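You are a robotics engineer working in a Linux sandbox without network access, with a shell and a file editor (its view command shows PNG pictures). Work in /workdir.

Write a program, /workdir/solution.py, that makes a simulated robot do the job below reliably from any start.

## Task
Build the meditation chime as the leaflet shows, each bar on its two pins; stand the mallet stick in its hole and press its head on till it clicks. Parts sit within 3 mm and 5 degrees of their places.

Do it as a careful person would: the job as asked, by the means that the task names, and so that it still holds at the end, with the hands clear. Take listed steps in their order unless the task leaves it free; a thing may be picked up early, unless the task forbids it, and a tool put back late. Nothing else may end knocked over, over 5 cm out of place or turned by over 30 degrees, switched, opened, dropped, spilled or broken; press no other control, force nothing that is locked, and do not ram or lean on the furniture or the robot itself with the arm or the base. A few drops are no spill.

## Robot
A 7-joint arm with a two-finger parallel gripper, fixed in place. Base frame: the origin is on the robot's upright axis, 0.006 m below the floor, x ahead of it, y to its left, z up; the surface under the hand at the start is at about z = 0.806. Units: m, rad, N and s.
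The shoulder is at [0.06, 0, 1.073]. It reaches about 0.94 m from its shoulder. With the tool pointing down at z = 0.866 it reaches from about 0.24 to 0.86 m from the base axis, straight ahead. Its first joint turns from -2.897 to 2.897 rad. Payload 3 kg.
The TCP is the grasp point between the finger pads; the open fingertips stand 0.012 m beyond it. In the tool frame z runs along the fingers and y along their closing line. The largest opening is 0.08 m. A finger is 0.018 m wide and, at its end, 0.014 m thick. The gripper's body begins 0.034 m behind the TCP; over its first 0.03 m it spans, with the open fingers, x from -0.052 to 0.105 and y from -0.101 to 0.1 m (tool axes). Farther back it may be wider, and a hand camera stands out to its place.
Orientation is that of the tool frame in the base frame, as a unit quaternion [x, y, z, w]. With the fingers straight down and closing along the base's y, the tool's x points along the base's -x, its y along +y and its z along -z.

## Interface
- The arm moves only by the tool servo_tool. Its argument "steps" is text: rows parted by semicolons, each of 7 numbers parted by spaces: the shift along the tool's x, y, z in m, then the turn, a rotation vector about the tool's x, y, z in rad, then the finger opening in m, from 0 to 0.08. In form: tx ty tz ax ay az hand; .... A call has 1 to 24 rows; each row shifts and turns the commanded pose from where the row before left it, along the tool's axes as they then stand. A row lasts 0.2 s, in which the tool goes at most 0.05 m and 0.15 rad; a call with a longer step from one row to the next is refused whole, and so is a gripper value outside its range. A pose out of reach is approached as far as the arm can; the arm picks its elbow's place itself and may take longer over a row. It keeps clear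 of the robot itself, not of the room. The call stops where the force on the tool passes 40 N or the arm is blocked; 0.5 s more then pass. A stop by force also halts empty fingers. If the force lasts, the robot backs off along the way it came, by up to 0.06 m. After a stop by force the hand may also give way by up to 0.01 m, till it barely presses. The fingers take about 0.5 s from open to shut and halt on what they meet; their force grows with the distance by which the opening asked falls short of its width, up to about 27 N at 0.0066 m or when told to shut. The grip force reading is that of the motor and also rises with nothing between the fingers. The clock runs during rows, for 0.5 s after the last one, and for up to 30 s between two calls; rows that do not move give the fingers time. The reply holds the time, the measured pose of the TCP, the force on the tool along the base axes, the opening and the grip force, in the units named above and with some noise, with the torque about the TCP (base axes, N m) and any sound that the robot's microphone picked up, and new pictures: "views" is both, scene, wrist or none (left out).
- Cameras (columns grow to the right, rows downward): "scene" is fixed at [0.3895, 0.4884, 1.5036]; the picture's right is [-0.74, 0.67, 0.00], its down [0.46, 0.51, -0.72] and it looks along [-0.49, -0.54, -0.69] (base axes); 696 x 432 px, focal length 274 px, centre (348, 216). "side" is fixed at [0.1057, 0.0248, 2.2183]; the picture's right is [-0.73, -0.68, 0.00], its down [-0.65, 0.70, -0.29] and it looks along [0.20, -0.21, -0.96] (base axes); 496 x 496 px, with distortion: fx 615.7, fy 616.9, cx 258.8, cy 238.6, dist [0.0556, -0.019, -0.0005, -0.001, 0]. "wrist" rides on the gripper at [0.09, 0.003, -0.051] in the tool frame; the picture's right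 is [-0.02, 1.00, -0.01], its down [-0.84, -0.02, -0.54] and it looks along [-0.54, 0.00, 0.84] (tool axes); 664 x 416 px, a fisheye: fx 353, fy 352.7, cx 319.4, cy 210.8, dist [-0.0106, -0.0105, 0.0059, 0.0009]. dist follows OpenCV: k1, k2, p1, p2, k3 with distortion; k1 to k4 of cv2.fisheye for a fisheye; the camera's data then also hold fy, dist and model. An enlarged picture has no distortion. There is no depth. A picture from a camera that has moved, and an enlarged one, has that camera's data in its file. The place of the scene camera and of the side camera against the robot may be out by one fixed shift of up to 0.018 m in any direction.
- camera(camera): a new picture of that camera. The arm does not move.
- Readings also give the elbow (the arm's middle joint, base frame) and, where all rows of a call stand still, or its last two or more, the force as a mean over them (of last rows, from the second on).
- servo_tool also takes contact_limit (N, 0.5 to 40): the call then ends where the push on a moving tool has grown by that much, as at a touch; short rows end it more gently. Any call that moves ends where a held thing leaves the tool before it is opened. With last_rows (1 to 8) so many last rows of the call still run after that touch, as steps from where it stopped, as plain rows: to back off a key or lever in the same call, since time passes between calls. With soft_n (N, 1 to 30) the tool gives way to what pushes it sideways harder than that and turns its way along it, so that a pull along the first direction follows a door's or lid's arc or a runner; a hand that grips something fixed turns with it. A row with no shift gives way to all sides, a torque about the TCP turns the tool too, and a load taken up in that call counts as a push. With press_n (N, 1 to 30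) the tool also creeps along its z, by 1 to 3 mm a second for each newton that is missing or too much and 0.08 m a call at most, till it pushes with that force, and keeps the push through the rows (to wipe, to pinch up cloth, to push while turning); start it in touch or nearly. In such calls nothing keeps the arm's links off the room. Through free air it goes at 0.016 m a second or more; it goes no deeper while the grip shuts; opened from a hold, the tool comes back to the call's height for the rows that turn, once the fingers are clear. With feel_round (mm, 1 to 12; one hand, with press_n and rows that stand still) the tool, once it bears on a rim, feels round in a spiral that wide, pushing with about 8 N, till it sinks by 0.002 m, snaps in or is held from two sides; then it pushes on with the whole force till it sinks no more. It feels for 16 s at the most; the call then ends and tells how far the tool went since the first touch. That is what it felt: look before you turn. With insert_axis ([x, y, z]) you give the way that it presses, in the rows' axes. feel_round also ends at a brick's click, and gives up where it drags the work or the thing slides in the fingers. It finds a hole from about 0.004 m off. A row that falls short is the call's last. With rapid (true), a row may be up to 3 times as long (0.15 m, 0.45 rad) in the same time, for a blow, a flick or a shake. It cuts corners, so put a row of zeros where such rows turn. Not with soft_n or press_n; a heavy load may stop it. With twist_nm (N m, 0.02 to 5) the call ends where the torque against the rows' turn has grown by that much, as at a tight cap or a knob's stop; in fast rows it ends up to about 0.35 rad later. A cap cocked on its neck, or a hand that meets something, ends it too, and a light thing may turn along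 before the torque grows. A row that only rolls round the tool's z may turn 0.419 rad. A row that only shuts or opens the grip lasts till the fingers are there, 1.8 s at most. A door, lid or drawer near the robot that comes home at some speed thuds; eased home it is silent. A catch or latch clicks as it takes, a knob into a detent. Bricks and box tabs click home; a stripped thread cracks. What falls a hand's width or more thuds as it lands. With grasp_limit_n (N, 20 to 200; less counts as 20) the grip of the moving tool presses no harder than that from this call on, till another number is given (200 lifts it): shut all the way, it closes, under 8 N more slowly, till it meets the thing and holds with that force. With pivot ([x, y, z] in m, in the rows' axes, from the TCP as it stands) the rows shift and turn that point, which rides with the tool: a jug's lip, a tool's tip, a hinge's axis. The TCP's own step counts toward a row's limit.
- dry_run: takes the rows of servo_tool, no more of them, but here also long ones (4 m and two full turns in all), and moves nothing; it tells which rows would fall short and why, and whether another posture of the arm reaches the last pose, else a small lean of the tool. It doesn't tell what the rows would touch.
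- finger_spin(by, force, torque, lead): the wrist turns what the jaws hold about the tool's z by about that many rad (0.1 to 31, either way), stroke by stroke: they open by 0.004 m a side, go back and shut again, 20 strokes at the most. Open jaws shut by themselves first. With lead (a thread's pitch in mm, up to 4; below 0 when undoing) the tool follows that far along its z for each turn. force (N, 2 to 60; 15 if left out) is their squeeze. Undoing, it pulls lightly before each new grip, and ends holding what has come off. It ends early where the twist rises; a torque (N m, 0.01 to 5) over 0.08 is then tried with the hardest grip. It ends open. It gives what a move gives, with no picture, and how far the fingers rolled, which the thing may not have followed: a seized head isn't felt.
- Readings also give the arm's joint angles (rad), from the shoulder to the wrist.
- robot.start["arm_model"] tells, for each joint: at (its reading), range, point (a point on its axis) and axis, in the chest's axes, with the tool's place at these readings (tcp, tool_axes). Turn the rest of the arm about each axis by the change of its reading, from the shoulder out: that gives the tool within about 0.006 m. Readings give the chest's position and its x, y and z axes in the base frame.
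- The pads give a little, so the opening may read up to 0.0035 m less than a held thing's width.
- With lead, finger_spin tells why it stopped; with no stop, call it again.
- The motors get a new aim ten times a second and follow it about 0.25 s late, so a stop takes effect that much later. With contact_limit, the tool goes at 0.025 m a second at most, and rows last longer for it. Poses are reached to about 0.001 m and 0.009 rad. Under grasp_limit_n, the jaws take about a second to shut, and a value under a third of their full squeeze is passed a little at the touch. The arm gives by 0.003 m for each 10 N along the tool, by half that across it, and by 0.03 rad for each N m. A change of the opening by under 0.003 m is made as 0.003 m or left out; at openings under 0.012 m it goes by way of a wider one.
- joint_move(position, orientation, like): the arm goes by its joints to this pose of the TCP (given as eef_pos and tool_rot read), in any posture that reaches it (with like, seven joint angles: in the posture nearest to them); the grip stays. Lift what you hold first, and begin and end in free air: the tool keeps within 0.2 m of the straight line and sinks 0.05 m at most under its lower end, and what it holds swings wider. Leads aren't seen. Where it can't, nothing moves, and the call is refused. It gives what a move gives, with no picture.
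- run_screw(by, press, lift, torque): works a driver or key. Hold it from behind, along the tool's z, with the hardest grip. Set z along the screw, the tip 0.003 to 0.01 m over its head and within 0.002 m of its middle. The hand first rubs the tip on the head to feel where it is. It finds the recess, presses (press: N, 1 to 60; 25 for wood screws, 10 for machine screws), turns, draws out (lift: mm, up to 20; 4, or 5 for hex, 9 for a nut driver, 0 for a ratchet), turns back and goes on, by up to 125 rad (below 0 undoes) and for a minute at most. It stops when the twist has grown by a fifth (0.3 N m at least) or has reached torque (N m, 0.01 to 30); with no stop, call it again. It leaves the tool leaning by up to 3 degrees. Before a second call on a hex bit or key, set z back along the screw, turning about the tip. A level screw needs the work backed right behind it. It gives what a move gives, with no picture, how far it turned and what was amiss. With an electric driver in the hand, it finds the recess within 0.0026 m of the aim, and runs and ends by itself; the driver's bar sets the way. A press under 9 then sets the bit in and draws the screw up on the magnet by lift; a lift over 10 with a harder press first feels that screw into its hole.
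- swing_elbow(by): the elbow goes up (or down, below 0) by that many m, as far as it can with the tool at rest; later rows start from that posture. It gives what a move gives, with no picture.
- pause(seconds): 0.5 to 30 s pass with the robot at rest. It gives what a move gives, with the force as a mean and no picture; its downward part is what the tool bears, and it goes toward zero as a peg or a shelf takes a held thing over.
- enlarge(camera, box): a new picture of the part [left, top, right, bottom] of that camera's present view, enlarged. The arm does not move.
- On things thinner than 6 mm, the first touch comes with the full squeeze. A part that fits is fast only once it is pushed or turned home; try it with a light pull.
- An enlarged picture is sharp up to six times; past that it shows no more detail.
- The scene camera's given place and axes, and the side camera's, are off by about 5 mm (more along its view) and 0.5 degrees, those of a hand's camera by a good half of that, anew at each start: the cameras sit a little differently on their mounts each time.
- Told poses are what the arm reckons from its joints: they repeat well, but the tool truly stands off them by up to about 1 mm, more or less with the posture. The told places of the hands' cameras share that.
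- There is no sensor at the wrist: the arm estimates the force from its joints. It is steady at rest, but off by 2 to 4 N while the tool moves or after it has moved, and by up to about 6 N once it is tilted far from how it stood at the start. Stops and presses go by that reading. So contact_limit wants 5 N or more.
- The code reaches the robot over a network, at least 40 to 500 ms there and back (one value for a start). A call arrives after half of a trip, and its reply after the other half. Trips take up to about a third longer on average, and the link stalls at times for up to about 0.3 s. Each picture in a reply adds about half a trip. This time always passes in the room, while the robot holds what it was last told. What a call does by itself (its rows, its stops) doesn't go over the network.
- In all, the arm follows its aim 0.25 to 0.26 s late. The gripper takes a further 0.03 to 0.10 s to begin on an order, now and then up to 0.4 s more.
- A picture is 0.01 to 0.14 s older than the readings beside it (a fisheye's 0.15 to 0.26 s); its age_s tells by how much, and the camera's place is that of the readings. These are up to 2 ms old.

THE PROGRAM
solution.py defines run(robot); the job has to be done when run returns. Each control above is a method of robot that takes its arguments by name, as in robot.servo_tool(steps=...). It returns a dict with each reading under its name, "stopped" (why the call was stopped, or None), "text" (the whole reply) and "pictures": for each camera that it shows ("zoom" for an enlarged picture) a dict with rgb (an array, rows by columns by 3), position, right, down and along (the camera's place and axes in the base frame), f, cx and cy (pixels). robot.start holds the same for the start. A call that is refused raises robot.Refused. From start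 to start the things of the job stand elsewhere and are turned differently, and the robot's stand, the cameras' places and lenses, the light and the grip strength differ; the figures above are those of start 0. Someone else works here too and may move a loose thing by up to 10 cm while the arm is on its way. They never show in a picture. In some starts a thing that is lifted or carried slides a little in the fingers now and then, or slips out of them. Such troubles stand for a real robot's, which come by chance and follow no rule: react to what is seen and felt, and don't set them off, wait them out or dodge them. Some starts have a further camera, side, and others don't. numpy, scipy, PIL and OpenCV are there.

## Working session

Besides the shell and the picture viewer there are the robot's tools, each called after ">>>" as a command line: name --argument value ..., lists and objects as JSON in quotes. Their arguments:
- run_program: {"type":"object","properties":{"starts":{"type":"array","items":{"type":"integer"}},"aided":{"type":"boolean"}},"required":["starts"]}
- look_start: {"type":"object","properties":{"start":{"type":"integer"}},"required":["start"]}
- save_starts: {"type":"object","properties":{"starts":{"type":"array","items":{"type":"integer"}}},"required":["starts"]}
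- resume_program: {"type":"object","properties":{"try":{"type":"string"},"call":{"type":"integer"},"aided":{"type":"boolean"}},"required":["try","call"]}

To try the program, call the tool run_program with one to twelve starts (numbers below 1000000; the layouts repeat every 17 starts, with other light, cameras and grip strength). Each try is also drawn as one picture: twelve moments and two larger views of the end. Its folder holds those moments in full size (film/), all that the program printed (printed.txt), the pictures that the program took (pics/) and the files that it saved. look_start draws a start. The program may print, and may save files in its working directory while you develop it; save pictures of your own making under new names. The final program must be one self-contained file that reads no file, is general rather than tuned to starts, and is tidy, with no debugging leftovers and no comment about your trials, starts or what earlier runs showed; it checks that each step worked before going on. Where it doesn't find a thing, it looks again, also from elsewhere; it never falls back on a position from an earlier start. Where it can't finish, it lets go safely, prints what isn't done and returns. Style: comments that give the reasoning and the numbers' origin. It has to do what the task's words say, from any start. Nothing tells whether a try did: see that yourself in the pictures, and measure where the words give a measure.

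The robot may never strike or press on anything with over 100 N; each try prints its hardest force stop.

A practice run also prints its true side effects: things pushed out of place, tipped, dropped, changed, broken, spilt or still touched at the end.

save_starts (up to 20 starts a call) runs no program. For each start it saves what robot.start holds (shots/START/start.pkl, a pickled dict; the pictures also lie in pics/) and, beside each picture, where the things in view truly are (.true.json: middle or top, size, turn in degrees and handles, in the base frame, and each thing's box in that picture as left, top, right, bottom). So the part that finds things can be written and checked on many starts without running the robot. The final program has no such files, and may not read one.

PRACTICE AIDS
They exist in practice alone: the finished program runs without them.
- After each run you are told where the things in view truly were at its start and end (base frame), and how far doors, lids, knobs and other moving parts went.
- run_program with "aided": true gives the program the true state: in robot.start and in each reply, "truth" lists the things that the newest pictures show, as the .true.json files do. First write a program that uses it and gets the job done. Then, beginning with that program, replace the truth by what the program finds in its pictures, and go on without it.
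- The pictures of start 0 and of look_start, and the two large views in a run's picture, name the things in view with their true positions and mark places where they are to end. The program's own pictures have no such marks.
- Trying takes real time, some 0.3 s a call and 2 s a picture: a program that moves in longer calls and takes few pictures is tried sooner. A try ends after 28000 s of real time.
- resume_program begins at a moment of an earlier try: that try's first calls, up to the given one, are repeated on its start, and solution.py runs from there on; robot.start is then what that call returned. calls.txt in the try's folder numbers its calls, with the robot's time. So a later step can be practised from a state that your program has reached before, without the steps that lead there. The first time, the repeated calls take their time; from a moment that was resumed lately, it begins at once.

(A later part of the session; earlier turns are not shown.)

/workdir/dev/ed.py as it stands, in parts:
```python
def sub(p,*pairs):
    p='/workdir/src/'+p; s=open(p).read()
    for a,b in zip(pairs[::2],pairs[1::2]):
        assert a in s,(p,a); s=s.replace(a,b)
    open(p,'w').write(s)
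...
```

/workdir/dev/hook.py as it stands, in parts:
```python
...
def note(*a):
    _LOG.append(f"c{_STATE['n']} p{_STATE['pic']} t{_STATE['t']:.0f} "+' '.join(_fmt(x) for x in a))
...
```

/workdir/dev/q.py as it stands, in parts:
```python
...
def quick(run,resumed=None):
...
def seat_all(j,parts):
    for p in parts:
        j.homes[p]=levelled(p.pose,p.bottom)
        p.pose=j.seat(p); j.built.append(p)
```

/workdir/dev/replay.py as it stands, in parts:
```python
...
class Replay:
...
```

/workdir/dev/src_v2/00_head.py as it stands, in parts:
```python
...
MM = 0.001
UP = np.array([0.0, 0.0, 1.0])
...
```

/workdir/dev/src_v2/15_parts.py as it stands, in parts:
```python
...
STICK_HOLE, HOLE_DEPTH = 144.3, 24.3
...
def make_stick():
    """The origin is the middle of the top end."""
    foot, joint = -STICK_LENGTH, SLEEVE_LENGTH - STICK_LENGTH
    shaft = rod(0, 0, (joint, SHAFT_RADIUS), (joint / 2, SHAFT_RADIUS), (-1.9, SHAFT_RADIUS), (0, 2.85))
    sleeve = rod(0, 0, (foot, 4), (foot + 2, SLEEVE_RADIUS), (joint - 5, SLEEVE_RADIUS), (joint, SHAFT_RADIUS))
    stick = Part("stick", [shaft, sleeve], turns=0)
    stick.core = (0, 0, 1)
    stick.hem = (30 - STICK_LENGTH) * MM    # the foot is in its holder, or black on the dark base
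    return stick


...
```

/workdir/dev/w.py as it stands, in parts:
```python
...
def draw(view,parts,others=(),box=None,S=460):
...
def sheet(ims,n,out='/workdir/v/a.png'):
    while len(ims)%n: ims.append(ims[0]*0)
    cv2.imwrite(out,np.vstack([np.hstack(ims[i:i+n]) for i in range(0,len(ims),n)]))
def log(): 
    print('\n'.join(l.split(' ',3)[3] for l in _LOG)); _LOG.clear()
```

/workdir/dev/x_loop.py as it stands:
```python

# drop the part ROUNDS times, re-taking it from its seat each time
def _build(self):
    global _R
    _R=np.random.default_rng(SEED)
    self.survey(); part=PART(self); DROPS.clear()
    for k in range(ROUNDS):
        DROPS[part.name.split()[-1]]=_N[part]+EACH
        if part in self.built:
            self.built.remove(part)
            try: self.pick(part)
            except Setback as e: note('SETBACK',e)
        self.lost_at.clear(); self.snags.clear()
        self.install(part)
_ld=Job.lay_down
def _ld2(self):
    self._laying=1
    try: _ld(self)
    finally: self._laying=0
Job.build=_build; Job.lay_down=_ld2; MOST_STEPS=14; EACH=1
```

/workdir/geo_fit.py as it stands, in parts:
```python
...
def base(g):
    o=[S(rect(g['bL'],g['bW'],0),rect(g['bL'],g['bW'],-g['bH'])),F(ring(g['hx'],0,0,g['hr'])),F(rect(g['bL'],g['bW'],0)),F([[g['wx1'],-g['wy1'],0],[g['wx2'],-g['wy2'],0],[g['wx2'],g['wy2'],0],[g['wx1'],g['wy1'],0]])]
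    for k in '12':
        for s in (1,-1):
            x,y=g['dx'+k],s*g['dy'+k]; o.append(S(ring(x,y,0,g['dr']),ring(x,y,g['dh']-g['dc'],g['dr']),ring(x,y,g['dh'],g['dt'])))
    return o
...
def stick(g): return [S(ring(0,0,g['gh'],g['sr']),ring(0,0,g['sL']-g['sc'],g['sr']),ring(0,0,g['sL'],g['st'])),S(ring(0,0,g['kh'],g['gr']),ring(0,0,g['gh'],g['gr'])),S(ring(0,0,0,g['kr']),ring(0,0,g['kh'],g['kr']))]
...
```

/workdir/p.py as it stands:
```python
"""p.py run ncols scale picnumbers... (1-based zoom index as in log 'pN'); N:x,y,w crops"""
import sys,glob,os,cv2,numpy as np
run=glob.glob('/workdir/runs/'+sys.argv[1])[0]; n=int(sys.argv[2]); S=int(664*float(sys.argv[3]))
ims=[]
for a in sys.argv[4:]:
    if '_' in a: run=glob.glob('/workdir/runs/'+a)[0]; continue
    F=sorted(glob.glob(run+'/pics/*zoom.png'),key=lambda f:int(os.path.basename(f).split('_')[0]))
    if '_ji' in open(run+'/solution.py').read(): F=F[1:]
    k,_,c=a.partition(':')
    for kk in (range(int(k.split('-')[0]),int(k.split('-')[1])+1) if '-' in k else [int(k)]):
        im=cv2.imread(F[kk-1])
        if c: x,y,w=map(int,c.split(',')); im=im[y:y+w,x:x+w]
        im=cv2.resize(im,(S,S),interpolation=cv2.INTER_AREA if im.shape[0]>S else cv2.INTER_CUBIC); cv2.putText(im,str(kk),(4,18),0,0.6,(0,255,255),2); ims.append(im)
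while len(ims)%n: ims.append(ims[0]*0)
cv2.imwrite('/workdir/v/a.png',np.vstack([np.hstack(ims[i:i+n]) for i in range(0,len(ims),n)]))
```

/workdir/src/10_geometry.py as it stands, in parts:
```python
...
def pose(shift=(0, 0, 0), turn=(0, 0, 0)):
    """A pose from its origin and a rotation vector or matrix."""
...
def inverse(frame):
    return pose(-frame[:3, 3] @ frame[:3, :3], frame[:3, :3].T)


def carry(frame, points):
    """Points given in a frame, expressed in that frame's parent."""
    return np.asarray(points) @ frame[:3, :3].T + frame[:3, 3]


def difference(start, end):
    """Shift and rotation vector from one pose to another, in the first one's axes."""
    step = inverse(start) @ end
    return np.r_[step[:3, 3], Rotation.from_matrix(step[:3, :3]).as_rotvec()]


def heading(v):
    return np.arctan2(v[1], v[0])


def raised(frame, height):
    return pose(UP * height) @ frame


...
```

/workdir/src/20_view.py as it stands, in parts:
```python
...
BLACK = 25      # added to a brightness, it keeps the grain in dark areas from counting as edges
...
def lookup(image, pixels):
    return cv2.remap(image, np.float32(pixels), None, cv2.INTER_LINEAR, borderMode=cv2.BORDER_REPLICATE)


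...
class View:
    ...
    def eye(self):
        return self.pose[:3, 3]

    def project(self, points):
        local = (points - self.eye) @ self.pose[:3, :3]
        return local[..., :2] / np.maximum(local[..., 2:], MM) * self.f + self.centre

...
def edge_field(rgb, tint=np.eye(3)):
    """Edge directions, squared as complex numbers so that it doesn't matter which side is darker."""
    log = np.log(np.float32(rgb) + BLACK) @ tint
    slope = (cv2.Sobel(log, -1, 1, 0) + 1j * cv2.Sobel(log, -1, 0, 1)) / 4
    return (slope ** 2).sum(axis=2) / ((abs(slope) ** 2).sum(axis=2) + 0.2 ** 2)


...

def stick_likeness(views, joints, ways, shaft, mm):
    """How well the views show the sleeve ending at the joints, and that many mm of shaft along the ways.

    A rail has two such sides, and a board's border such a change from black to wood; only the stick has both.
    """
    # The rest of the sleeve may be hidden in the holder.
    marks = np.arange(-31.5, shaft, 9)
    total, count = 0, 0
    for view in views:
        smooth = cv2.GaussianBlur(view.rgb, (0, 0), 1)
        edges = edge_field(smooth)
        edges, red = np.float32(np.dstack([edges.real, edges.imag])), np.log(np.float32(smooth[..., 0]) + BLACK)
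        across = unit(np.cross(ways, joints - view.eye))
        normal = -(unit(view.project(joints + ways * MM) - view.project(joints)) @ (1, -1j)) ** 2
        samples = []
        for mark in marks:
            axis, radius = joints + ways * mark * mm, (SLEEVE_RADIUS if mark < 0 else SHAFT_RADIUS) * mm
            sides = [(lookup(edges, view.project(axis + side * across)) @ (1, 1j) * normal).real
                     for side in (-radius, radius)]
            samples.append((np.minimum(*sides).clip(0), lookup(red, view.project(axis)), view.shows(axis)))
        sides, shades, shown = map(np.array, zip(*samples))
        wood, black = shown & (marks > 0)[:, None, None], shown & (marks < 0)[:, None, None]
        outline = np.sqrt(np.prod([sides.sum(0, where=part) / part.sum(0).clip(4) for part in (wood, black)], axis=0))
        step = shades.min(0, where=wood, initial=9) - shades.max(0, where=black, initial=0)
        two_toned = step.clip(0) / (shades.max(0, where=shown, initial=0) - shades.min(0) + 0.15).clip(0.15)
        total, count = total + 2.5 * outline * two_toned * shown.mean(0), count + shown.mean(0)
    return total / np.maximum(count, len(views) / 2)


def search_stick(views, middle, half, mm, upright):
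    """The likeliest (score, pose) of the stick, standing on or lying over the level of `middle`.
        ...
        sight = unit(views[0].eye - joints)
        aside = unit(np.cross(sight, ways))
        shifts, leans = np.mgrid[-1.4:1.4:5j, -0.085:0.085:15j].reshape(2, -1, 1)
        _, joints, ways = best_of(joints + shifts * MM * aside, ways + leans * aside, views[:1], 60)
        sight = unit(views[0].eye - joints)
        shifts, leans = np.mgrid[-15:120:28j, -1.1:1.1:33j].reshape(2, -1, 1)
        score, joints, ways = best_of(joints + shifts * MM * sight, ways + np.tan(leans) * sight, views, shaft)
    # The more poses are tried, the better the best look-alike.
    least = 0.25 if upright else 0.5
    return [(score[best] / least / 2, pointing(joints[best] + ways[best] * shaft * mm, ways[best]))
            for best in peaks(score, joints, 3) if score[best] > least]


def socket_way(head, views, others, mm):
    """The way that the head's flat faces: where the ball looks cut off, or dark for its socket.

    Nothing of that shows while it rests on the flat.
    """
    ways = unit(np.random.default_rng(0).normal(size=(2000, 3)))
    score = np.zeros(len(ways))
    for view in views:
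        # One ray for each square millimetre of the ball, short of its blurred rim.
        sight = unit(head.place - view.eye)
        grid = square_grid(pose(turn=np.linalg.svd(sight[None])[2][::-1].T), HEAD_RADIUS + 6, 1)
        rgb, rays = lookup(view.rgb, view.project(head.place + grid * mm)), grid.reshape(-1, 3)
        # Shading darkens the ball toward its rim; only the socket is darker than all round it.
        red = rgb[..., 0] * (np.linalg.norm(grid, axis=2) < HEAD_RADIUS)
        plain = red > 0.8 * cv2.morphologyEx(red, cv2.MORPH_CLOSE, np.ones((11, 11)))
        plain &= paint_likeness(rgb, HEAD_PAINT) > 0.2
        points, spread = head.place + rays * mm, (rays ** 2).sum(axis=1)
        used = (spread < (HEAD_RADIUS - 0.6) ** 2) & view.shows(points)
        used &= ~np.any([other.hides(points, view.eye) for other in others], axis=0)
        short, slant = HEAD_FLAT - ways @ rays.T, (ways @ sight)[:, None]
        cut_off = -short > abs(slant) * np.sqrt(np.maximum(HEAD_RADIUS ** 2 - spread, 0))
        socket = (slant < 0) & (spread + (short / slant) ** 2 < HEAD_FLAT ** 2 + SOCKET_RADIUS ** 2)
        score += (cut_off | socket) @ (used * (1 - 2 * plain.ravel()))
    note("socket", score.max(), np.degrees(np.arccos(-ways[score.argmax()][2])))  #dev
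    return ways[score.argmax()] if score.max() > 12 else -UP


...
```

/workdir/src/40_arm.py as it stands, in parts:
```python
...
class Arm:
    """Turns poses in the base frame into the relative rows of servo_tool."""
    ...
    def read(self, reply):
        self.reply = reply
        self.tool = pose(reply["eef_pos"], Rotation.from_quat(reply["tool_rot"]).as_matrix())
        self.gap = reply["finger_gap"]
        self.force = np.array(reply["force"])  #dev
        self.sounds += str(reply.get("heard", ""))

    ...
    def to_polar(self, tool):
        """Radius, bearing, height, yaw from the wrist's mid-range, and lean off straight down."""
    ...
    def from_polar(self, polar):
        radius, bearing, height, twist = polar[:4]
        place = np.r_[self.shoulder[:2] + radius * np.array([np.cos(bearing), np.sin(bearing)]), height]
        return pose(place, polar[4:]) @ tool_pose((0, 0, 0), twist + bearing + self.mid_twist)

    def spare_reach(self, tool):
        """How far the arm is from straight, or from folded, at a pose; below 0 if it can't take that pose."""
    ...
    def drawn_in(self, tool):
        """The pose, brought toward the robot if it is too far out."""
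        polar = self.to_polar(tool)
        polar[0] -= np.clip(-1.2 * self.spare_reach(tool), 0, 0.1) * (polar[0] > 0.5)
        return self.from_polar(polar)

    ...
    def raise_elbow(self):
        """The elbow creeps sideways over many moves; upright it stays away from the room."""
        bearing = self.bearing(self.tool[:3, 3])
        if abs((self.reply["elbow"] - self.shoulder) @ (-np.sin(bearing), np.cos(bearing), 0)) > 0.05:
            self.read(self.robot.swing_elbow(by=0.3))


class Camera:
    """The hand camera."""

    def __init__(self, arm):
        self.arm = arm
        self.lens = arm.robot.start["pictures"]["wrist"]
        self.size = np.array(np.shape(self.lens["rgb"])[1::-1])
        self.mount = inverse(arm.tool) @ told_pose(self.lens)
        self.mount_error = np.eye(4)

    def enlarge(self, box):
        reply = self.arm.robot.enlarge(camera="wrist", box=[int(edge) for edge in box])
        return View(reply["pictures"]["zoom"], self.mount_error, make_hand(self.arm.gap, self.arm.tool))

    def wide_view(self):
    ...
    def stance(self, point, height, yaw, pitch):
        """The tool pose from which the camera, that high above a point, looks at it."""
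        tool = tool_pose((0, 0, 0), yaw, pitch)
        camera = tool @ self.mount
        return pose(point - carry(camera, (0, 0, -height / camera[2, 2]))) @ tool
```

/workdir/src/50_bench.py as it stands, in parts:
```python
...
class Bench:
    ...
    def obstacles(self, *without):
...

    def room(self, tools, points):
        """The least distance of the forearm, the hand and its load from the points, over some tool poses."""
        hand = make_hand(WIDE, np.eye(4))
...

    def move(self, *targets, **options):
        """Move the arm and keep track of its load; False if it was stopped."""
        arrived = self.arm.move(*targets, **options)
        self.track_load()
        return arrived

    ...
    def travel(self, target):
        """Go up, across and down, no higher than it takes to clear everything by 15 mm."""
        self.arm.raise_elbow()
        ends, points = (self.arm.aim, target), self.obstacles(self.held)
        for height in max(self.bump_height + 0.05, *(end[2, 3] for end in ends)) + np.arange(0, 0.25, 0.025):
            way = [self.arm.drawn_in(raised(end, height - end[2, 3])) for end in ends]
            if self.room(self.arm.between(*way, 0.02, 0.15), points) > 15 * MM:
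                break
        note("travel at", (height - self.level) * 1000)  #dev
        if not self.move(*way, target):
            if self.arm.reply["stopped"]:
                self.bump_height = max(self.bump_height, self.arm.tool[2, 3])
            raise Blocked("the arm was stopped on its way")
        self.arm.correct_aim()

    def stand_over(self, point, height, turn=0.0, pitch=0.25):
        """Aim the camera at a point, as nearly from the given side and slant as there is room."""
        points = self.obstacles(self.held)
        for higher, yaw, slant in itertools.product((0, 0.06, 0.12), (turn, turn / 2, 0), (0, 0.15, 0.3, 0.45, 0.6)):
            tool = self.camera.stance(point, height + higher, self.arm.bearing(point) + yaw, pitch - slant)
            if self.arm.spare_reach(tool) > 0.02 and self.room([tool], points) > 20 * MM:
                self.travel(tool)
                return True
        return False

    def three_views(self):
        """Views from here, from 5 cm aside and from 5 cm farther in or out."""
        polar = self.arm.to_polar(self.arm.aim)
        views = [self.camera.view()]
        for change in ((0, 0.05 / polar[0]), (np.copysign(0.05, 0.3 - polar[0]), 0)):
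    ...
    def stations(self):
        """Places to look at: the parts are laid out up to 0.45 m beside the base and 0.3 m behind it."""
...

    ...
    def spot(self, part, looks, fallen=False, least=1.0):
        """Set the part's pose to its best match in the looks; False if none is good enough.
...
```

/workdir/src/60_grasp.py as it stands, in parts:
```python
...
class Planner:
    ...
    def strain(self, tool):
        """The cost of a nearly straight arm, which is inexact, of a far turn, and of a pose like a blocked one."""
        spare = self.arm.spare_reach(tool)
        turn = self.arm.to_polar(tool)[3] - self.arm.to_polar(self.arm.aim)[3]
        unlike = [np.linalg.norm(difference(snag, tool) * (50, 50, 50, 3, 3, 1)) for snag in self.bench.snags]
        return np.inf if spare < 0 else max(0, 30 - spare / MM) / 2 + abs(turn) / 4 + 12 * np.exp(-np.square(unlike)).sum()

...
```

```bash
cd /workdir && cat > /tmp/t2.py <<'E'
exec(open('/workdir/dev/q.py').read())
for run in ('018_start14','017_start9','016_start10'):
  r=Replay('/workdir/runs/'+run); a=Arm(Replay('/workdir/runs/017_start14')); k=0
  C=[c for c in r.C if not isinstance(c[2],str) and 'eef_pos' in c[2]]
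  for i,(n,kw,x) in enumerate(C):
    if abs(x['joint angles'][2])>1.7:
          for n,kw,x in C[i-3:i+3]:
            tool=pose(x['eef_pos'],Rotation.from_quat(x['tool_rot']).as_matrix()); print(n[:5],np.array(x['joint angles']),a.to_polar(tool)[:6],round(x['elbow'][2],2))
          break
  print('lowest elbow',min(c[2]['elbow'][2] for c in C))
for run in ('012_start0','017_start2'): print(min(c[2]['elbow'][2] for c in Replay('/workdir/runs/'+run).C if 'elbow' in c[2]))
E
python3 /tmp/t2.py
```

```text
servo [ 0.97  0.24  0.13  2.49 -1.72  0.8  -0.58] [ 0.49  0.94  0.85  1.49  0.02 -0.9 ] 1.36
servo [ 1.59 -0.36 -1.67  2.21  0.2   1.33 -2.28] [0.44 0.06 1.   1.34 0.57 0.4 ] 1.37
servo [ 1.59 -0.36 -1.67  2.21  0.2   1.33 -2.28] [0.44 0.06 1.   1.34 0.57 0.4 ] 1.37
servo [ 1.72 -0.44 -1.81  2.24  0.13  1.23 -2.27] [0.44 0.06 0.96 1.34 0.57 0.4 ] 1.35
servo [ 1.73 -0.45 -1.82  2.25  0.12  1.22 -2.27] [0.44 0.06 0.96 1.34 0.57 0.4 ] 1.35
servo [ 1.73 -0.45 -1.81  2.25  0.12  1.23 -2.27] [0.44 0.06 0.96 1.35 0.57 0.4 ] 1.35
lowest elbow 1.056
servo [-0.96 -1.46  1.59  2.7   0.34  1.22  1.54] [ 0.31 -0.05  0.99 -2.47 -1.18  0.2 ] 1.11
servo [-0.95 -1.46  1.59  2.7   0.34  1.22  1.54] [ 0.31 -0.05  0.99 -2.47 -1.18  0.21] 1.1
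servo [-0.97 -1.44  1.69  2.7   0.39  1.18  1.6 ] [ 0.31 -0.05  0.96 -2.48 -1.18  0.21] 1.1
servo [-0.98 -1.44  1.7   2.69  0.4   1.18  1.61] [ 0.31 -0.05  0.95 -2.48 -1.18  0.21] 1.1
servo [-0.98 -1.44  1.71  2.69  0.4   1.18  1.61] [ 0.31 -0.05  0.95 -2.48 -1.18  0.21] 1.1
servo [-0.95 -1.44  1.63  2.63  0.34  1.27  1.6 ] [ 0.32  0.04  0.98 -2.57 -1.18  0.21] 1.11
lowest elbow 1.0571
servo [ 1.17 -0.13 -1.03  2.51 -0.08  1.14  0.15] [ 0.36  0.15  0.93 -0.88 -0.03  0.44] 1.39
servo [ 1.62 -0.6  -1.48  2.48 -0.51  1.27 -2.49] [ 0.36  0.15  0.93  2.14 -0.02  0.44] 1.34
servo [ 1.69 -0.62 -1.57  2.48 -0.56  1.23 -2.59] [ 0.36  0.15  0.9   2.27 -0.02  0.44] 1.33
servo [ 1.8  -0.63 -1.7   2.49 -0.61  1.16 -2.57] [ 0.36  0.15  0.87  2.27 -0.02  0.44] 1.32
servo [ 1.67 -0.63 -1.54  2.48 -0.56  1.25 -2.59] [ 0.36  0.15  0.91  2.27 -0.02  0.44] 1.33
swing [ 1.53 -0.16 -1.4   2.51 -0.12  1.1  -2.96] [ 0.37  0.15  0.91  2.27 -0.02  0.44] 1.39
lowest elbow 1.1872
1.2038
1.1688
```

```bash
cd /workdir && cat > /tmp/e.py <<'E'
exec(open('/workdir/dev/ed.py').read())
sub('40_arm.py','''            self.read(self.robot.swing_elbow(by=0.3))
''','''            self.read(self.robot.swing_elbow(by=0.3))

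    def unwind(self):
        """Passing upright, the upper arm can leave joints 1 and 3 half a turn round, near their ends.

        They are turned back high up, where the upper arm is upright again and the tool stays put meanwhile.
        """
        if abs(self.reply["joint angles"][2]) < 1.7:
            return
        _, bearing, height, twist = self.to_polar(self.aim)[:4]
        above = self.from_polar(np.r_[0.55, bearing, self.shoulder[2] + 0.17, twist, 0, 0, 0])
        if self.move(self.drawn_in(raised(self.aim, above[2, 3] - height)), above):
            like = [bearing, 0, 0, self.reply["joint angles"][3], 0, self.reply["joint angles"][5], -twist - self.mid_twist]
            turn = Rotation.from_matrix(above[:3, :3]).as_quat()
            self.read(self.robot.joint_move(position=above[:3, 3].tolist(), orientation=turn.tolist(), like=like))
            note("unwound", np.array(self.reply["joint angles"]))  #dev
''')
sub('50_bench.py','''        self.arm.raise_elbow()
''','''        self.arm.raise_elbow()
        self.arm.unwind()
''','''            if self.arm.reply["stopped"]:
                self.bump_height''','''            self.snags.append(target)
            if self.arm.reply["stopped"]:
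                self.bump_height''','''    def move(self, *targets, **options):
''','''    def snagged(self, tool):
        """How often a pose like this one, within some 2 cm and 0.3 rad, has been blocked."""
        return sum(np.exp(-np.sum((difference(snag, tool) * (50, 50, 50, 3, 3, 1)) ** 2)) for snag in self.snags)

    def move(self, *targets, **options):
''','''        points = self.obstacles(self.held)
        for higher, yaw, slant in itertools.product((0, 0.06, 0.12), (turn, turn / 2, 0), (0, 0.15, 0.3, 0.45, 0.6)):
            tool = self.camera.stance(point, height + higher, self.arm.bearing(point) + yaw, pitch - slant)
            if self.arm.spare_reach(tool) > 0.02 and self.room([tool], points) > 20 * MM:
                self.travel(tool)
                return True
        return False
''','''        points = self.obstacles(self.held)
        options = itertools.product((0, 0.06, 0.12), (turn, turn / 2, 0), (0, 0.15, 0.3, 0.45, 0.6))
        tools = (self.camera.stance(point, height + higher, self.arm.bearing(point) + yaw, pitch - slant)
                 for higher, yaw, slant in options)
        free = (tool for tool in tools
                if self.arm.spare_reach(tool) > 0.02 and self.snagged(tool) < 0.1 and self.room([tool], points) > 20 * MM)
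        for tool in itertools.islice(free, 2):
            with contextlib.suppress(Blocked):
                self.travel(tool)
                return True
        return False
''')
sub('60_grasp.py','''        unlike = [np.linalg.norm(difference(snag, tool) * (50, 50, 50, 3, 3, 1)) for snag in self.bench.snags]
''','','12 * np.exp(-np.square(unlike)).sum()','12 * self.bench.snagged(tool)')
E
python3 /tmp/e.py; cat > /tmp/t4.py <<'E'
exec(open('/workdir/dev/q.py').read())
j,view=quick('017_start14','018_start14'); seat_all(j,j.bridges+j.bars); ims=[]
for n in (5,29,26):
    V=[view(n+k) for k in range(3)]; e=V[0].eye; a=V[0].pose[:3,2]; mid=e+a*(j.level-e[2])/a[2]
    if n!=26: j.spot(j.stick,[(mid,V)],True)
    P=j.stick.pose; jt=carry(P,-UP*95.4*j.mm)[None,None]
    print(n,[float(stick_likeness([v],jt,P[None,None,:3,2],95,j.mm).round(2)[0,0]) for v in V],stick_likeness(V[:1],jt,P[None,None,:3,2],35,j.mm),carry(inverse(j.base.pose),mid))
    x,y=np.clip(V[0].project(j.stick.middle)-110,0,444).astype(int); ims+=[draw(V[0],[],box=(x,y,220),S=400)]
sheet(ims,3)
E
python3 /tmp/t4.py
```

```text
5 [0.65, 0.55, 0.66] [[1.]] [ 0.14 -0.   -0.03]
29 [0.6, 0.42, 0.67] [[0.78]] [ 0.   -0.   -0.03]
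26 [0.4, 0.57, 0.45] [[0.6]] [ 0.14 -0.   -0.03]
```

View /workdir/v/a.png

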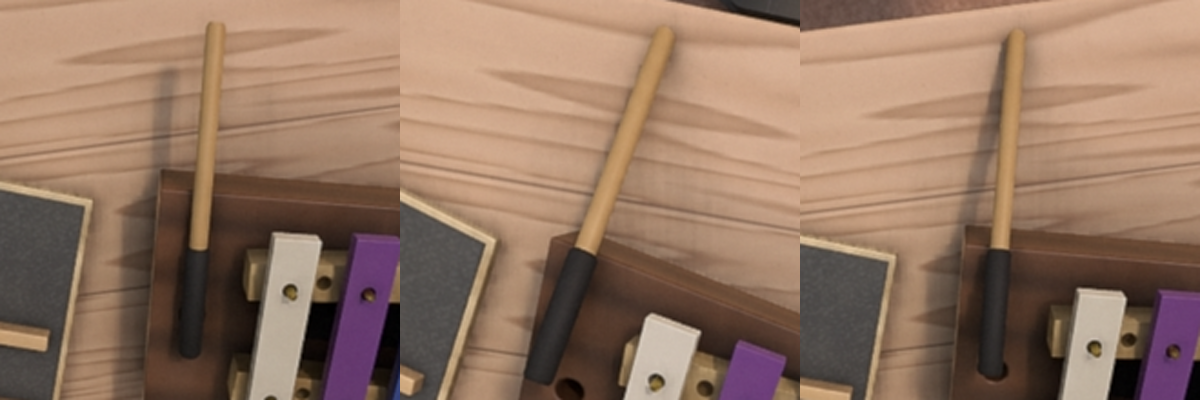

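```bash
cd /workdir && cat > /tmp/t7.py <<'E'
exec(open('/workdir/dev/q.py').read())
src=open('/workdir/src/20_view.py').read(); src=src[src.index('def stick_likeness'):src.index('def socket_way')].replace(' if score[best] > least','').replace('/ least / 2','')
g,mode=float(sys.argv[1]),sys.argv[2]
src=src.replace('edge_field(smooth)',f'edge_field(smooth,{g}*np.eye(3))')
if mode=='v': src=src.replace('np.float32(smooth[..., 0])','np.float32(smooth.max(axis=2))')
if mode=='s': src=src.replace('np.log(np.float32(smooth[..., 0]) + BLACK)','np.log(np.float32([smooth.max(axis=2),np.minimum(smooth[...,0],1.5*smooth[...,1])]) + BLACK)').replace('lookup(red,','lookup(red[int(mark>0)],')
exec(src)
T=[];F=[]
for run,res,ns in (('016_start7',0,(106,113,120)),('016_start8',0,(101,107,119)),('017_start9',0,(87,104,115)),('017_start14','018_start14',(5,26,29))):
    j,view=quick(run,res)
    for n in ns:
        V=[view(n+k) for k in range(3)]; e=V[0].eye; a=V[0].pose[:3,2]; mid=e+a*(j.level+.006-e[2])/a[2]
        c=([t['centre'] for v in V for t in v.truth if 'stick' in t['name']]+[[0,0,0]])[0]
        R=[(s,np.linalg.norm(carry(P,j.stick.centre)-c)) for s,P in search_stick(V,mid,.24,j.mm,0)]
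        T+=[s for s,d in R if d<.009][:1]; F+=[s for s,d in R if d>.06][:1]
U=[];G=[]
for run in '012_start0 014_start5 015_start3 016_start10 017_start2 017_start9 017_start12 017_start14'.split():
    j,view=quick(run); o=[]
    for n,st in zip(range(8,23,3),j.stations()):
        o+=[(s,np.linalg.norm(P[:3,3]-j.stick.place)*1000) for s,P in search_stick([view(n+k) for k in range(3)],st+UP*.006,.24,j.mm,1)]
    U.append(max(s for s,d in o if d<12)); G.append(max(s for s,d in o if d>30))
print(sys.argv[1:],'true',np.sort(T),'false',np.sort(F)[-4:],'up',np.sort(U)[:3],np.sort(G)[-2:])
E
export OMP_NUM_THREADS=1; for a in "1 r" "2 r" "2 v" "2 s" "3 s" "4 s"; do echo $a; done | xargs -P2 -L1 python3 /tmp/t7.py
```

```text
['1', 'r'] true [0.5  0.51 0.69 0.91 0.98 1.12 1.41] false [0.33 0.36 0.39 0.42] up [0.47 0.59 0.62] [0.14 0.17]
['2', 'r'] true [0.72 0.94 1.09 1.26 1.3  1.4  1.63] false [0.47 0.5  0.53 0.61] up [0.75 0.82 0.83] [0.2 0.2]
['2', 'v'] true [0.72 0.94 1.09 1.26 1.3  1.4  1.62] false [0.46 0.47 0.47 0.61] up [0.75 0.82 0.83] [0.19 0.2 ]
['2', 's'] true [0.72 0.94 1.09 1.26 1.3  1.4  1.62] false [0.47 0.48 0.54 0.61] up [0.75 0.82 0.83] [0.19 0.2 ]
['3', 's'] true [1.17 1.22 1.27 1.39 1.4  1.51 1.66] false [0.57 0.59 0.61 0.69] up [0.9  0.9  0.91] [0.23 0.28]
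['4', 's'] true [1.29 1.32 1.39 1.44 1.45 1.55 1.7 ] false [0.64 0.64 0.7  0.73] up [0.94 0.97 0.98] [0.27 0.33]
```

```bash
cd /workdir && cat > /tmp/e.py <<'E'
exec(open('/workdir/dev/ed.py').read())
sub('20_view.py','''        edges = edge_field(smooth)
        edges, red = np.float32(np.dstack([edges.real, edges.imag])), np.log(np.float32(smooth[..., 0]) + BLACK)
''','''        # Wood lies on wood and black on dark, so faint edges have to count.
        edges = edge_field(smooth, 3 * np.eye(3))
        edges, shade = np.float32(np.dstack([edges.real, edges.imag])), np.log(np.float32(smooth.max(axis=2)) + BLACK)
''','lookup(red, view.project(axis))','lookup(shade, view.project(axis))','0.25 if upright else 0.5','0.45 if upright else 0.8')
sub('15_parts.py','''    stick.core = (0, 0, 1)
''','''    stick.core = (0, 0, 1)
    stick.tint = 1.5 * np.eye(3)            # the shaft hardly stands out from the bench
''')
E
python3 /tmp/e.py; python3 dev/mk.py 017_start14 stick x_drop.py x_loop.py 'PART=lambda s:s.stick; ROUNDS=6; SEED=1; SPAN=(.3,1)'
```

```text
call 301
```

>>> resume_program --try "017_start14" --call 301 --aided true

```text
start 14: the program ran to its end; ended at 2153 s after 1078 calls; force stops 0; side effects: ch stick on the floor; picture: runs/020_start14/film.png
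truly, at the start (base frame, m): chime base middle [0.511, 0.171, 0.815], turned -96.0 degrees; pin bridge middle [0.62, 0.143, 0.815], turned 95.0 degrees; pin bridge middle [0.666, 0.189, 0.815], turned 95.0 degrees; chime bar middle [0.422, 0.471, 0.811], turned 88.0 degrees; chime bar middle [0.518, -0.146, 0.811], turned -79.0 degrees; chime bar middle [0.484, -0.242, 0.811], turned 82.0 degrees; chime bar middle [0.405, 0.392, 0.811], turned -86.0 degrees; chime bar middle [0.433, 0.601, 0.811], turned -96.0 degrees; chime bar middle [0.519, -0.084, 0.811], turned 87.0 degrees; chime bar middle [0.438, 0.527, 0.811], turned -117.0 degrees; chime bar middle [0.519, -0.201, 0.811], turned 95.0 degrees; mallet stick middle [0.658, 0.005, 0.871], turned 8.0 degrees; mallet head middle [0.672, 0.487, 0.803], turned -44.0 degrees; bar board middle [0.423, 0.5, 0.799], turned -92.0 degrees
truly, at the end (base frame, m): chime base middle [0.511, 0.171, 0.815], turned -96.0 degrees; pin bridge middle [0.479, 0.186, 0.843], turned 88.0 degrees; pin bridge middle [0.547, 0.18, 0.843], turned 81.0 degrees; chime bar middle [0.524, 0.296, 0.85], turned 84.0 degrees; chime bar middle [0.521, 0.265, 0.85], turned -95.0 degrees; chime bar middle [0.517, 0.232, 0.85], turned 85.0 degrees; chime bar middle [0.515, 0.199, 0.85], turned -96.0 degrees; chime bar middle [0.512, 0.167, 0.85], turned -96.0 degrees; chime bar middle [0.509, 0.134, 0.85], turned 84.0 degrees; chime bar middle [0.505, 0.102, 0.85], turned -95.0 degrees; chime bar middle [0.501, 0.069, 0.85], turned 84.0 degrees; mallet stick middle [0.299, 0.018, -0.004], turned -128.0 degrees; mallet head middle [0.672, 0.487, 0.803], turned -44.0 degrees; chime leaflet middle [0.866, 0.257, 0.924], turned -77.0 degrees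; bridge board middle [0.669, 0.189, 0.805], turned -87.0 degrees; bar board middle [0.423, 0.5, 0.799], turned -92.0 degrees
truly, parts that move: add key slides from 0 (shut) to 2 (open) mm: -0 at the start, -0 to -0 on the way, -0 at the end; start key slides from 0 (shut) to 2 (open) mm: -0 at the start, -0 to -0 on the way, -0 at the end; mat spray trigger turns from 0 (shut) to 20 (open) degrees: -0 at the start, -0 to -0 on the way, -0 at the end; middle bench drawer slides from 0 (shut) to 360 (open) mm: 0 at the start, 0 to 0 on the way, 0 at the end
Stopped: the stick couldn't be fitted. Not in place: stick, head.
```

```bash
cd /workdir; ./S 020_start14 | cut -c1-400; grep -n "unwound\|DROP" runs/020_start14/log.txt | cut -c1-100 | head -20
```

```text
#020_start14
p0 stick: g2 !p4:stick slipped sti+ g47 layp11 g28 L =2.9 g2
p25 stick: !p25:stick slipped sti+ g47 layp32 g28 L L L L =2.3 g2
p52 stick: !p52:stick slipped sti+ !p59:hand's way g39 L L L L L L L L layp80 g28 L L L L L L L L layp101 g28 L =2.3 g2
p115 stick: !p115:stick slipped sti? sti? sti+ g2 L =1.7 g2
p138 stick: >p138:{'heard': 'thud'} [-0.1, -0.8, 0.7] 0.02 >p138:{'heard': 'thud, thud'} [-0.1, -0.8, 0.6]  !p138:stick slipped sti? sti? sti? sti? sti? sti? sti? !p159:stick wasn't found sti? sti? sti? sti? sti? sti? sti? !p180:stick wasn't found sti? sti? sti+ !p191:stick isn't sti? sti? sti? sti? sti? sti? sti? !p212:stick wasn't found sti? sti? sti? sti? sti? sti? sti? !p233:stick wasn't found
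16:c17 p4 t493 DROP 0.66
85:c104 p25 t668 DROP 0.97
185:c215 p52 t869 DROP 0.40
304:c321 p80 t1032 unwound [-0.1 -0.0 0.2 1.7 0.0 1.5 0.3]
452:c470 p115 t1297 DROP 0.96
511:c544 p138 t1419 DROP 0.52
```

```bash
cd /workdir && ./P 020_start14 36 45 | grep -v "travel at\|move ended\|is on" | cut -c1-120 | head -40; echo ...; ./P 020_start14 57 66 | grep -v "travel at\|is on" | cut -c1-120 | head -34; echo ...;  ./P 020_start14 84 88 | grep -v "travel at\|move ended\|is on" | cut -c1-120 | head -20; python3 p.py 020_start14 4 .55 38 39 58 63 65 66 86 87
```

```text
p36 refit stick 0.93 [0.2 -0.1 -0.3 -0.9 1.6 26.7] T[0.2 -0.7 -1.0]
p36 at grasp [-0.3 -0.6 0.1 0.9 -1.1 1.6] [-0.7 -1.6 -1.2] 37.20
p36 gripped 6.80 7.74 31.30 [-0.7 -1.6 -1.1]
p36 place cost 0.05
p37 refit stick 0.97 [0.0 0.1 0.4 -3.7 -5.1 -0.0] T[0.2 0.1 -0.3]
p37 in hand [-16.4 -0.1 -6.1] [-648.8 -3.9 -760.9]
p37 chime 0.91 [0.4 0.2 -0.0 0.2 -0.9 -1.3] T[1.8 -1.2 1.6]
p38 refit stick 0.96 [-0.0 0.3 -0.1 0.5 7.3 -0.0] T[-0.4 -0.2 0.0]
p38 in hand [-16.4 -0.4 -6.0] [-643.3 -3.1 -765.6]
p38 chime 0.91 [-0.5 -0.2 0.1 0.4 0.8 0.5] T[1.6 -0.6 1.7]
p38 lowered [-0.3 -0.2 23.3] [0.1 -1.4 3.4]
p39 refit stick 0.97 [0.0 -0.2 -0.0 -1.3 3.4 -0.0] T[-0.7 0.5 0.6]
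p39 in hand [-16.4 -0.2 -6.1] [-640.6 -4.3 -767.8]
p39 chime 0.93 [0.1 -0.2 -0.1 -0.1 0.3 -0.7] T[1.4 -0.7 1.6]
p40 refit stick 0.96 [0.0 0.1 -0.1 2.5 -4.0 -0.0] T[-0.5 0.1 0.5]
p40 in hand [-16.3 -0.3 -6.0] [-643.8 -2.0 -765.2]
p40 chime 0.91 [0.2 0.2 0.0 0.1 -0.4 0.2] T[1.6 -0.9 1.7]
p40 lowered [0.6 0.6 23.1] [-0.5 -1.4 1.6]
p41 refit stick 0.96 [0.1 -0.3 0.4 -1.9 0.3 -0.0] T[-0.9 -0.0 0.8]
p41 in hand [-16.5 -0.0 -6.3] [-643.5 -3.8 -765.4]
p41 chime 0.93 [0.0 -0.2 0.1 -0.3 0.5 -0.3] T[1.4 -0.9 1.8]
p42 refit stick 0.95 [-0.0 0.2 -0.3 1.9 -1.1 -0.0] T[-0.5 0.3 0.4]
p42 in hand [-16.3 -0.2 -6.1] [-644.4 -2.0 -764.7]
p42 chime 0.92 [-0.2 0.1 -0.3 -0.2 -0.5 0.4] T[1.5 -0.7 1.4]
p42 lowered [1.1 1.6 23.6] [1.2 -0.9 1.5]
p43 refit stick 0.97 [0.0 -0.3 -0.1 0.7 1.9 -0.0] T[0.0 -0.3 0.4]
p43 in hand [-16.2 0.1 -6.0] [-643.0 -1.2 -765.8]
p43 chime 0.93 [0.1 -0.1 0.1 0.3 0.6 0.1] T[1.4 -0.8 1.5]
p44 refit stick 0.95 [-0.0 0.1 0.6 -0.3 0.7 -0.0] T[-0.7 0.4 0.6]
p44 in hand [-16.6 -0.0 -6.4] [-642.5 -1.5 -766.3]
p44 chime 0.91 [0.2 -0.0 0.5 0.4 -0.8 -0.4] T[1.4 -1.0 2.0]
p44 lowered [-0.7 -1.2 -1.5] [-1.6 -1.5 2.9]
p45 refit stick 0.94 [-0.0 0.4 -0.2 -1.7 -3.0 -0.0] T[-0.3 -0.0 -0.1]
p45 in hand [-16.5 -0.5 -6.2] [-644.7 -3.3 -764.4]
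p45 chime 0.92 [-0.2 0.2 -0.3 -0.5 0.3 1.0] T[1.6 -0.8 1.7]
...
p57 refit stick 0.95 [-1.0 1.8 -0.8 3.8 4.1 -35.6] T[-0.4 -0.8 -0.5]
p57 plan 36.86 35.03 [0.7 7.3 -43.7] [-4.9 -48.0 -31.0] -130.19 37.74
p58 refit stick 0.95 [-0.2 0.1 -0.1 -7.5 -5.2 2.9] T[-0.2 -0.7 -0.9]
p58 plan 36.63 35.03 [0.8 7.3 -43.7] [-5.0 -48.0 -31.0] -130.56 37.74
p59 refit stick 0.94 [0.1 -0.0 -0.1 1.0 -0.4 4.1] T[-0.0 -0.6 -0.8]
p59 move ended row 22: touch [0.2 1.8 -4.0 -0.4 -4.2 -5.6] [-1.1 -2.0 1.5]
p59 at grasp [-0.1 0.9 -5.2 -0.4 -4.2 -5.6] [-1.1 -2.0 1.5] 37.70
p59 SETBACK something is in the hand's way
p61 refit stick 0.95 [-0.0 -0.1 0.2 6.5 4.5 11.1] T[-0.4 -0.7 -0.5]
p61 plan 39.44 38.03 [0.9 7.2 -73.7] [-5.8 -47.9 -31.0] -134.11 37.74
p61 off aim [0.9 1.5 0.6 1.8 -5.8 -7.6]
p62 refit stick 0.95 [-0.0 -0.1 0.3 -5.8 -4.2 -23.4] T[-0.1 -1.0 -1.0]
p62 plan 39.40 38.03 [0.7 7.3 -73.7] [-4.6 -48.0 -31.0] -134.36 37.74
p63 refit stick 0.96 [0.1 -0.0 -0.2 -0.7 -0.4 12.9] T[-0.0 -0.8 -1.0]
p63 at grasp [1.0 0.0 0.8 1.0 -2.7 2.8] [-0.6 -3.0 -0.1] 37.70
p63 gripped 6.80 7.74 30.70 [-1.0 -1.6 1.8]
p63 place cost 4.26
p64 refit stick 0.96 [0.0 -0.0 1.0 -34.6 1.3 0.0] T[2.8 -0.4 1.7]
p64 in hand [-67.6 0.0 -35.1] [-819.8 -1.9 -572.6]
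p64 chime 0.93 [0.5 -2.4 -0.0 1.7 2.1 1.1] T[-0.9 -1.0 1.7]
p65 refit stick 0.95 [0.0 -0.1 0.7 -27.7 1.4 0.0] T[4.8 -1.3 2.3]
p65 in hand [-68.2 0.0 -35.5] [-803.7 -3.2 -595.1]
p65 chime 0.95 [-0.4 1.1 -0.3 -2.0 -5.4 1.9] T[0.3 -0.8 1.4]
p65 move ended row 3: touch [-27.4 0.5 -20.1 0.6 3.9 -0.9] [-0.4 -0.4 -0.6]
p65 lowered [0.1 -0.4 25.7] [-0.4 -0.4 -0.6]
p66 refit stick 0.93 [-0.3 -0.0 0.5 -16.6 -1.2 -0.0] T[4.9 -2.0 0.6]
p66 in hand [-68.7 -0.3 -35.7] [-793.8 -6.0 -608.2]
p66 chime 0.85 [-0.2 0.0 -0.1 -1.7 1.6 -0.4] T[0.3 -0.6 1.3]
...
p84 refit stick 0.92 [0.8 0.2 -0.3 -0.1 -2.7 8.9] T[-0.6 -1.1 -0.9]
p84 at grasp [-0.1 0.3 0.9 0.2 -0.7 3.0] [-2.1 -1.2 -0.6] 38.20
p84 gripped 6.80 7.74 31.10 [-2.1 -1.3 -0.6]
p84 place cost 0.00
p85 refit stick 0.95 [-0.1 0.0 -0.5 -2.4 3.8 0.0] T[-0.3 -0.3 -0.1]
p85 in hand [-16.1 -0.1 -6.3] [-642.4 3.3 -766.4]
p85 chime 0.93 [-0.0 1.5 -0.4 -1.8 -3.1 -1.0] T[1.4 -0.9 1.4]
p85 off aim [1.7 -0.6 1.4 3.1 2.0 -4.2]
p86 refit stick 0.97 [-0.2 0.1 2.7 -20.4 -7.9 -0.0] T[-0.5 0.7 -0.1]
p86 in hand [-15.9 -0.2 -6.6] [-632.7 3.3 -774.4]
p86 chime 0.94 [-0.2 0.0 0.2 -0.2 0.3 -0.0] T[1.5 -0.7 1.6]
p86 lowered [-0.2 0.1 23.5] [0.9 -1.7 1.9]
p87 refit stick 0.96 [0.3 -0.0 0.3 9.2 -3.0 -0.0] T[0.3 -0.5 -0.1]
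p87 in hand [-16.0 0.1 -6.8] [-640.1 2.0 -768.3]
p87 chime 0.93 [0.3 0.0 0.4 0.1 -0.1 0.2] T[1.5 -1.0 1.9]
p88 refit stick 0.93 [-0.2 0.0 -0.5 -4.7 -0.4 -0.0] T[-0.4 0.2 0.1]
p88 in hand [-15.6 -0.1 -6.4] [-636.6 0.8 -771.2]
p88 chime 0.94 [-0.1 -0.1 -0.6 0.2 0.0 -0.1] T[1.3 -0.9 1.3]
p88 lowered [0.1 0.4 23.2] [-0.1 -1.8 0.9]
```

View /workdir/v/a.png

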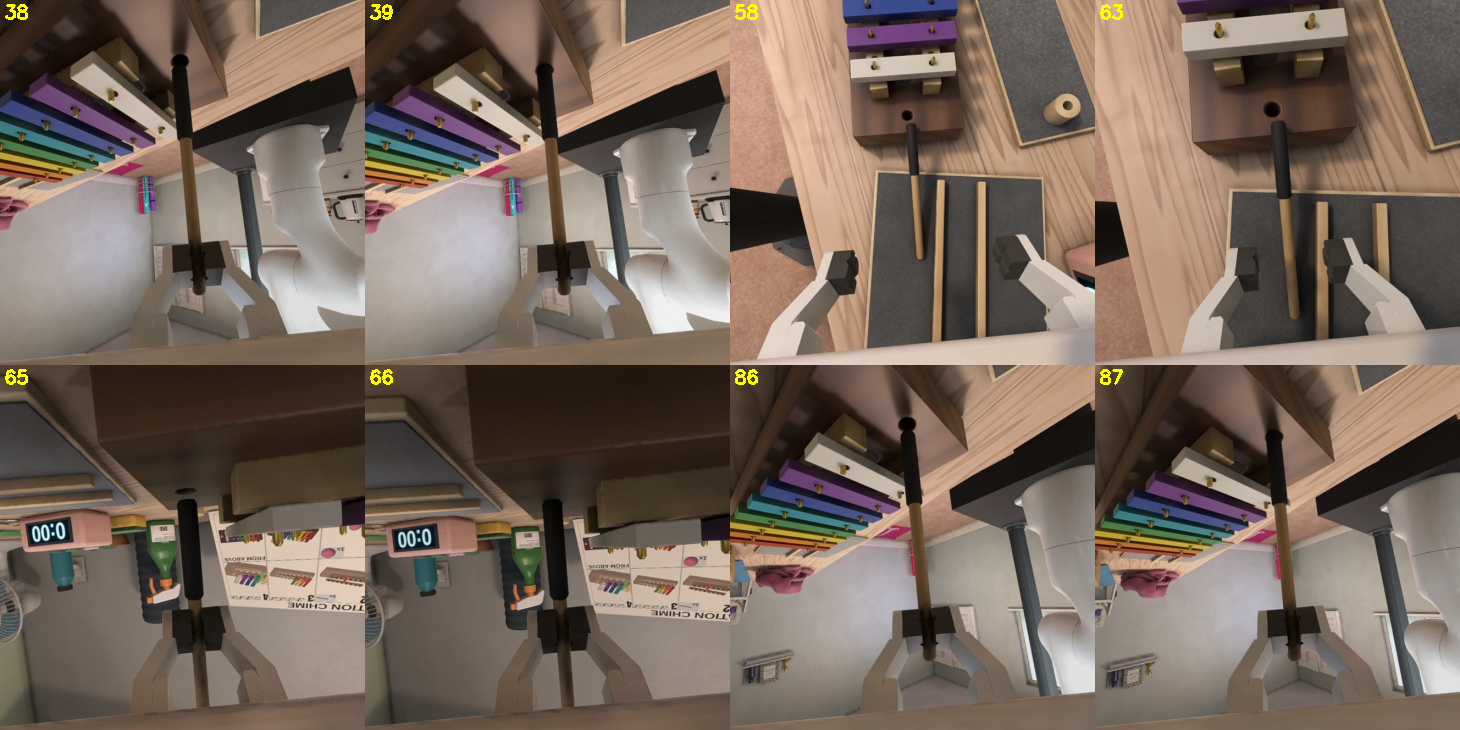

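```bash
cd /workdir && cat > /tmp/t4.py <<'E'
exec(open('/workdir/dev/q.py').read())
j,view=quick('017_start14','020_start14'); seat_all(j,j.bridges+j.bars); ims=[]
hole=carry(j.base.pose,(STICK_HOLE*j.mm,0,0))
for n in (18,39,41,43,45,87,89,91,93,95,97,99,101,108,66,72,78,80):
    v=view(n); T=[t for t in v.truth if 'stick' in t['name']][0]
    R=pose(turn=(0,0,heading(v.tool[:3,1])+np.pi/2))[:3,:3]
    print(n,(v.tool[:3,3]-hole)@R*1000,(T['centre']-hole)@R*1000,T['tilt'],end=' | ' if n in(18,41,45,89,93,97,101,66,78) else '\n')
    x,y=np.clip(v.project(hole)-35,0,594).astype(int); im=draw(v,[],box=(x,y,70),S=200); im=np.uint8(np.clip(im*2.2,0,255)); cv2.putText(im,str(n),(4,18),0,.6,(0,255,255),2); ims.append(im)
sheet(ims,6)
E
python3 /tmp/t4.py; ./P 020_start14 86 101 | grep "lowered" | cut -c1-60 | tr '\n' ' '
```

```text
18 [  9.36   0.77 104.1 ] [ 1.01  0.39 47.4 ] 1 | 39 [  9.67   0.59 128.8 ] [ 1.9   0.73 71.4 ] 1
41 [ 10.83  -0.08 128.7 ] [ 3.29  0.45 71.4 ] 1 | 43 [ 12.36   0.36 128.7 ] [ 3.29  0.46 72.4 ] 0
45 [  8.7    0.37 103.9 ] [ 0.52  1.01 47.4 ] 0 | 87 [  9.76   1.12 128.8 ] [ 1.7   1.13 72.4 ] 1
89 [ 10.04   1.13 128.5 ] [ 1.7   1.13 72.4 ] 1 | 91 [ 11.39   0.66 128.6 ] [ 3.83  0.46 72.4 ] 1
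93 [  8.35   0.81 126.9 ] [ 0.28  1.11 70.4 ] 0 | 95 [ 10.43   2.85 128.6 ] [ 2.36  3.27 72.4 ] 0
97 [  9.51  -0.58 128.7 ] [ 1.72 -0.29 71.4 ] 1 | 99 [ 13.37   0.83 128.6 ] [ 5.94  1.2  72.4 ] 1
101 [  6.3    0.85 128.2 ] [-1.13  1.08 71.4 ] 0 | 108 [  8.64   0.59 103.5 ] [ 1.    0.42 47.4 ] 0
66 [11.46  0.31 70.5 ] [ 4.04  0.21 72.4 ] 4 | 72 [13.67 -0.53 70.3 ] [ 7.18 -0.18 72.4 ] 1
78 [20.73  1.38 69.4 ] [14.05  1.18 72.4 ] 5 | 80 [13.19  1.31 59.4 ] [ 5.82  1.54 62.4 ] 6
p86 lowered [-0.2 0.1 23.5] [0.9 -1.7 1.9] p88 lowered [0.1 0.4 23.2] [-0.1 -1.8 0.9] p90 lowered [1.4 1.2 23.0] [-0.2 -2.0 2.5] p92 lowered [-1.2 -0.8 21.6] [0.5 -2.4 1.3] p94 lowered [-1.4 1.4 23.4] [-1.3 -1.3 3.5] p96 lowered [1.0 -1.4 23.7] [-1.4 -1.5 4.0] p98 lowered [2.6 3.2 23.4] [-0.8 -1.2 3.6] p100 lowered [-1.9 -2.8 23.6] [0.2 -2.0 1.8] 
```

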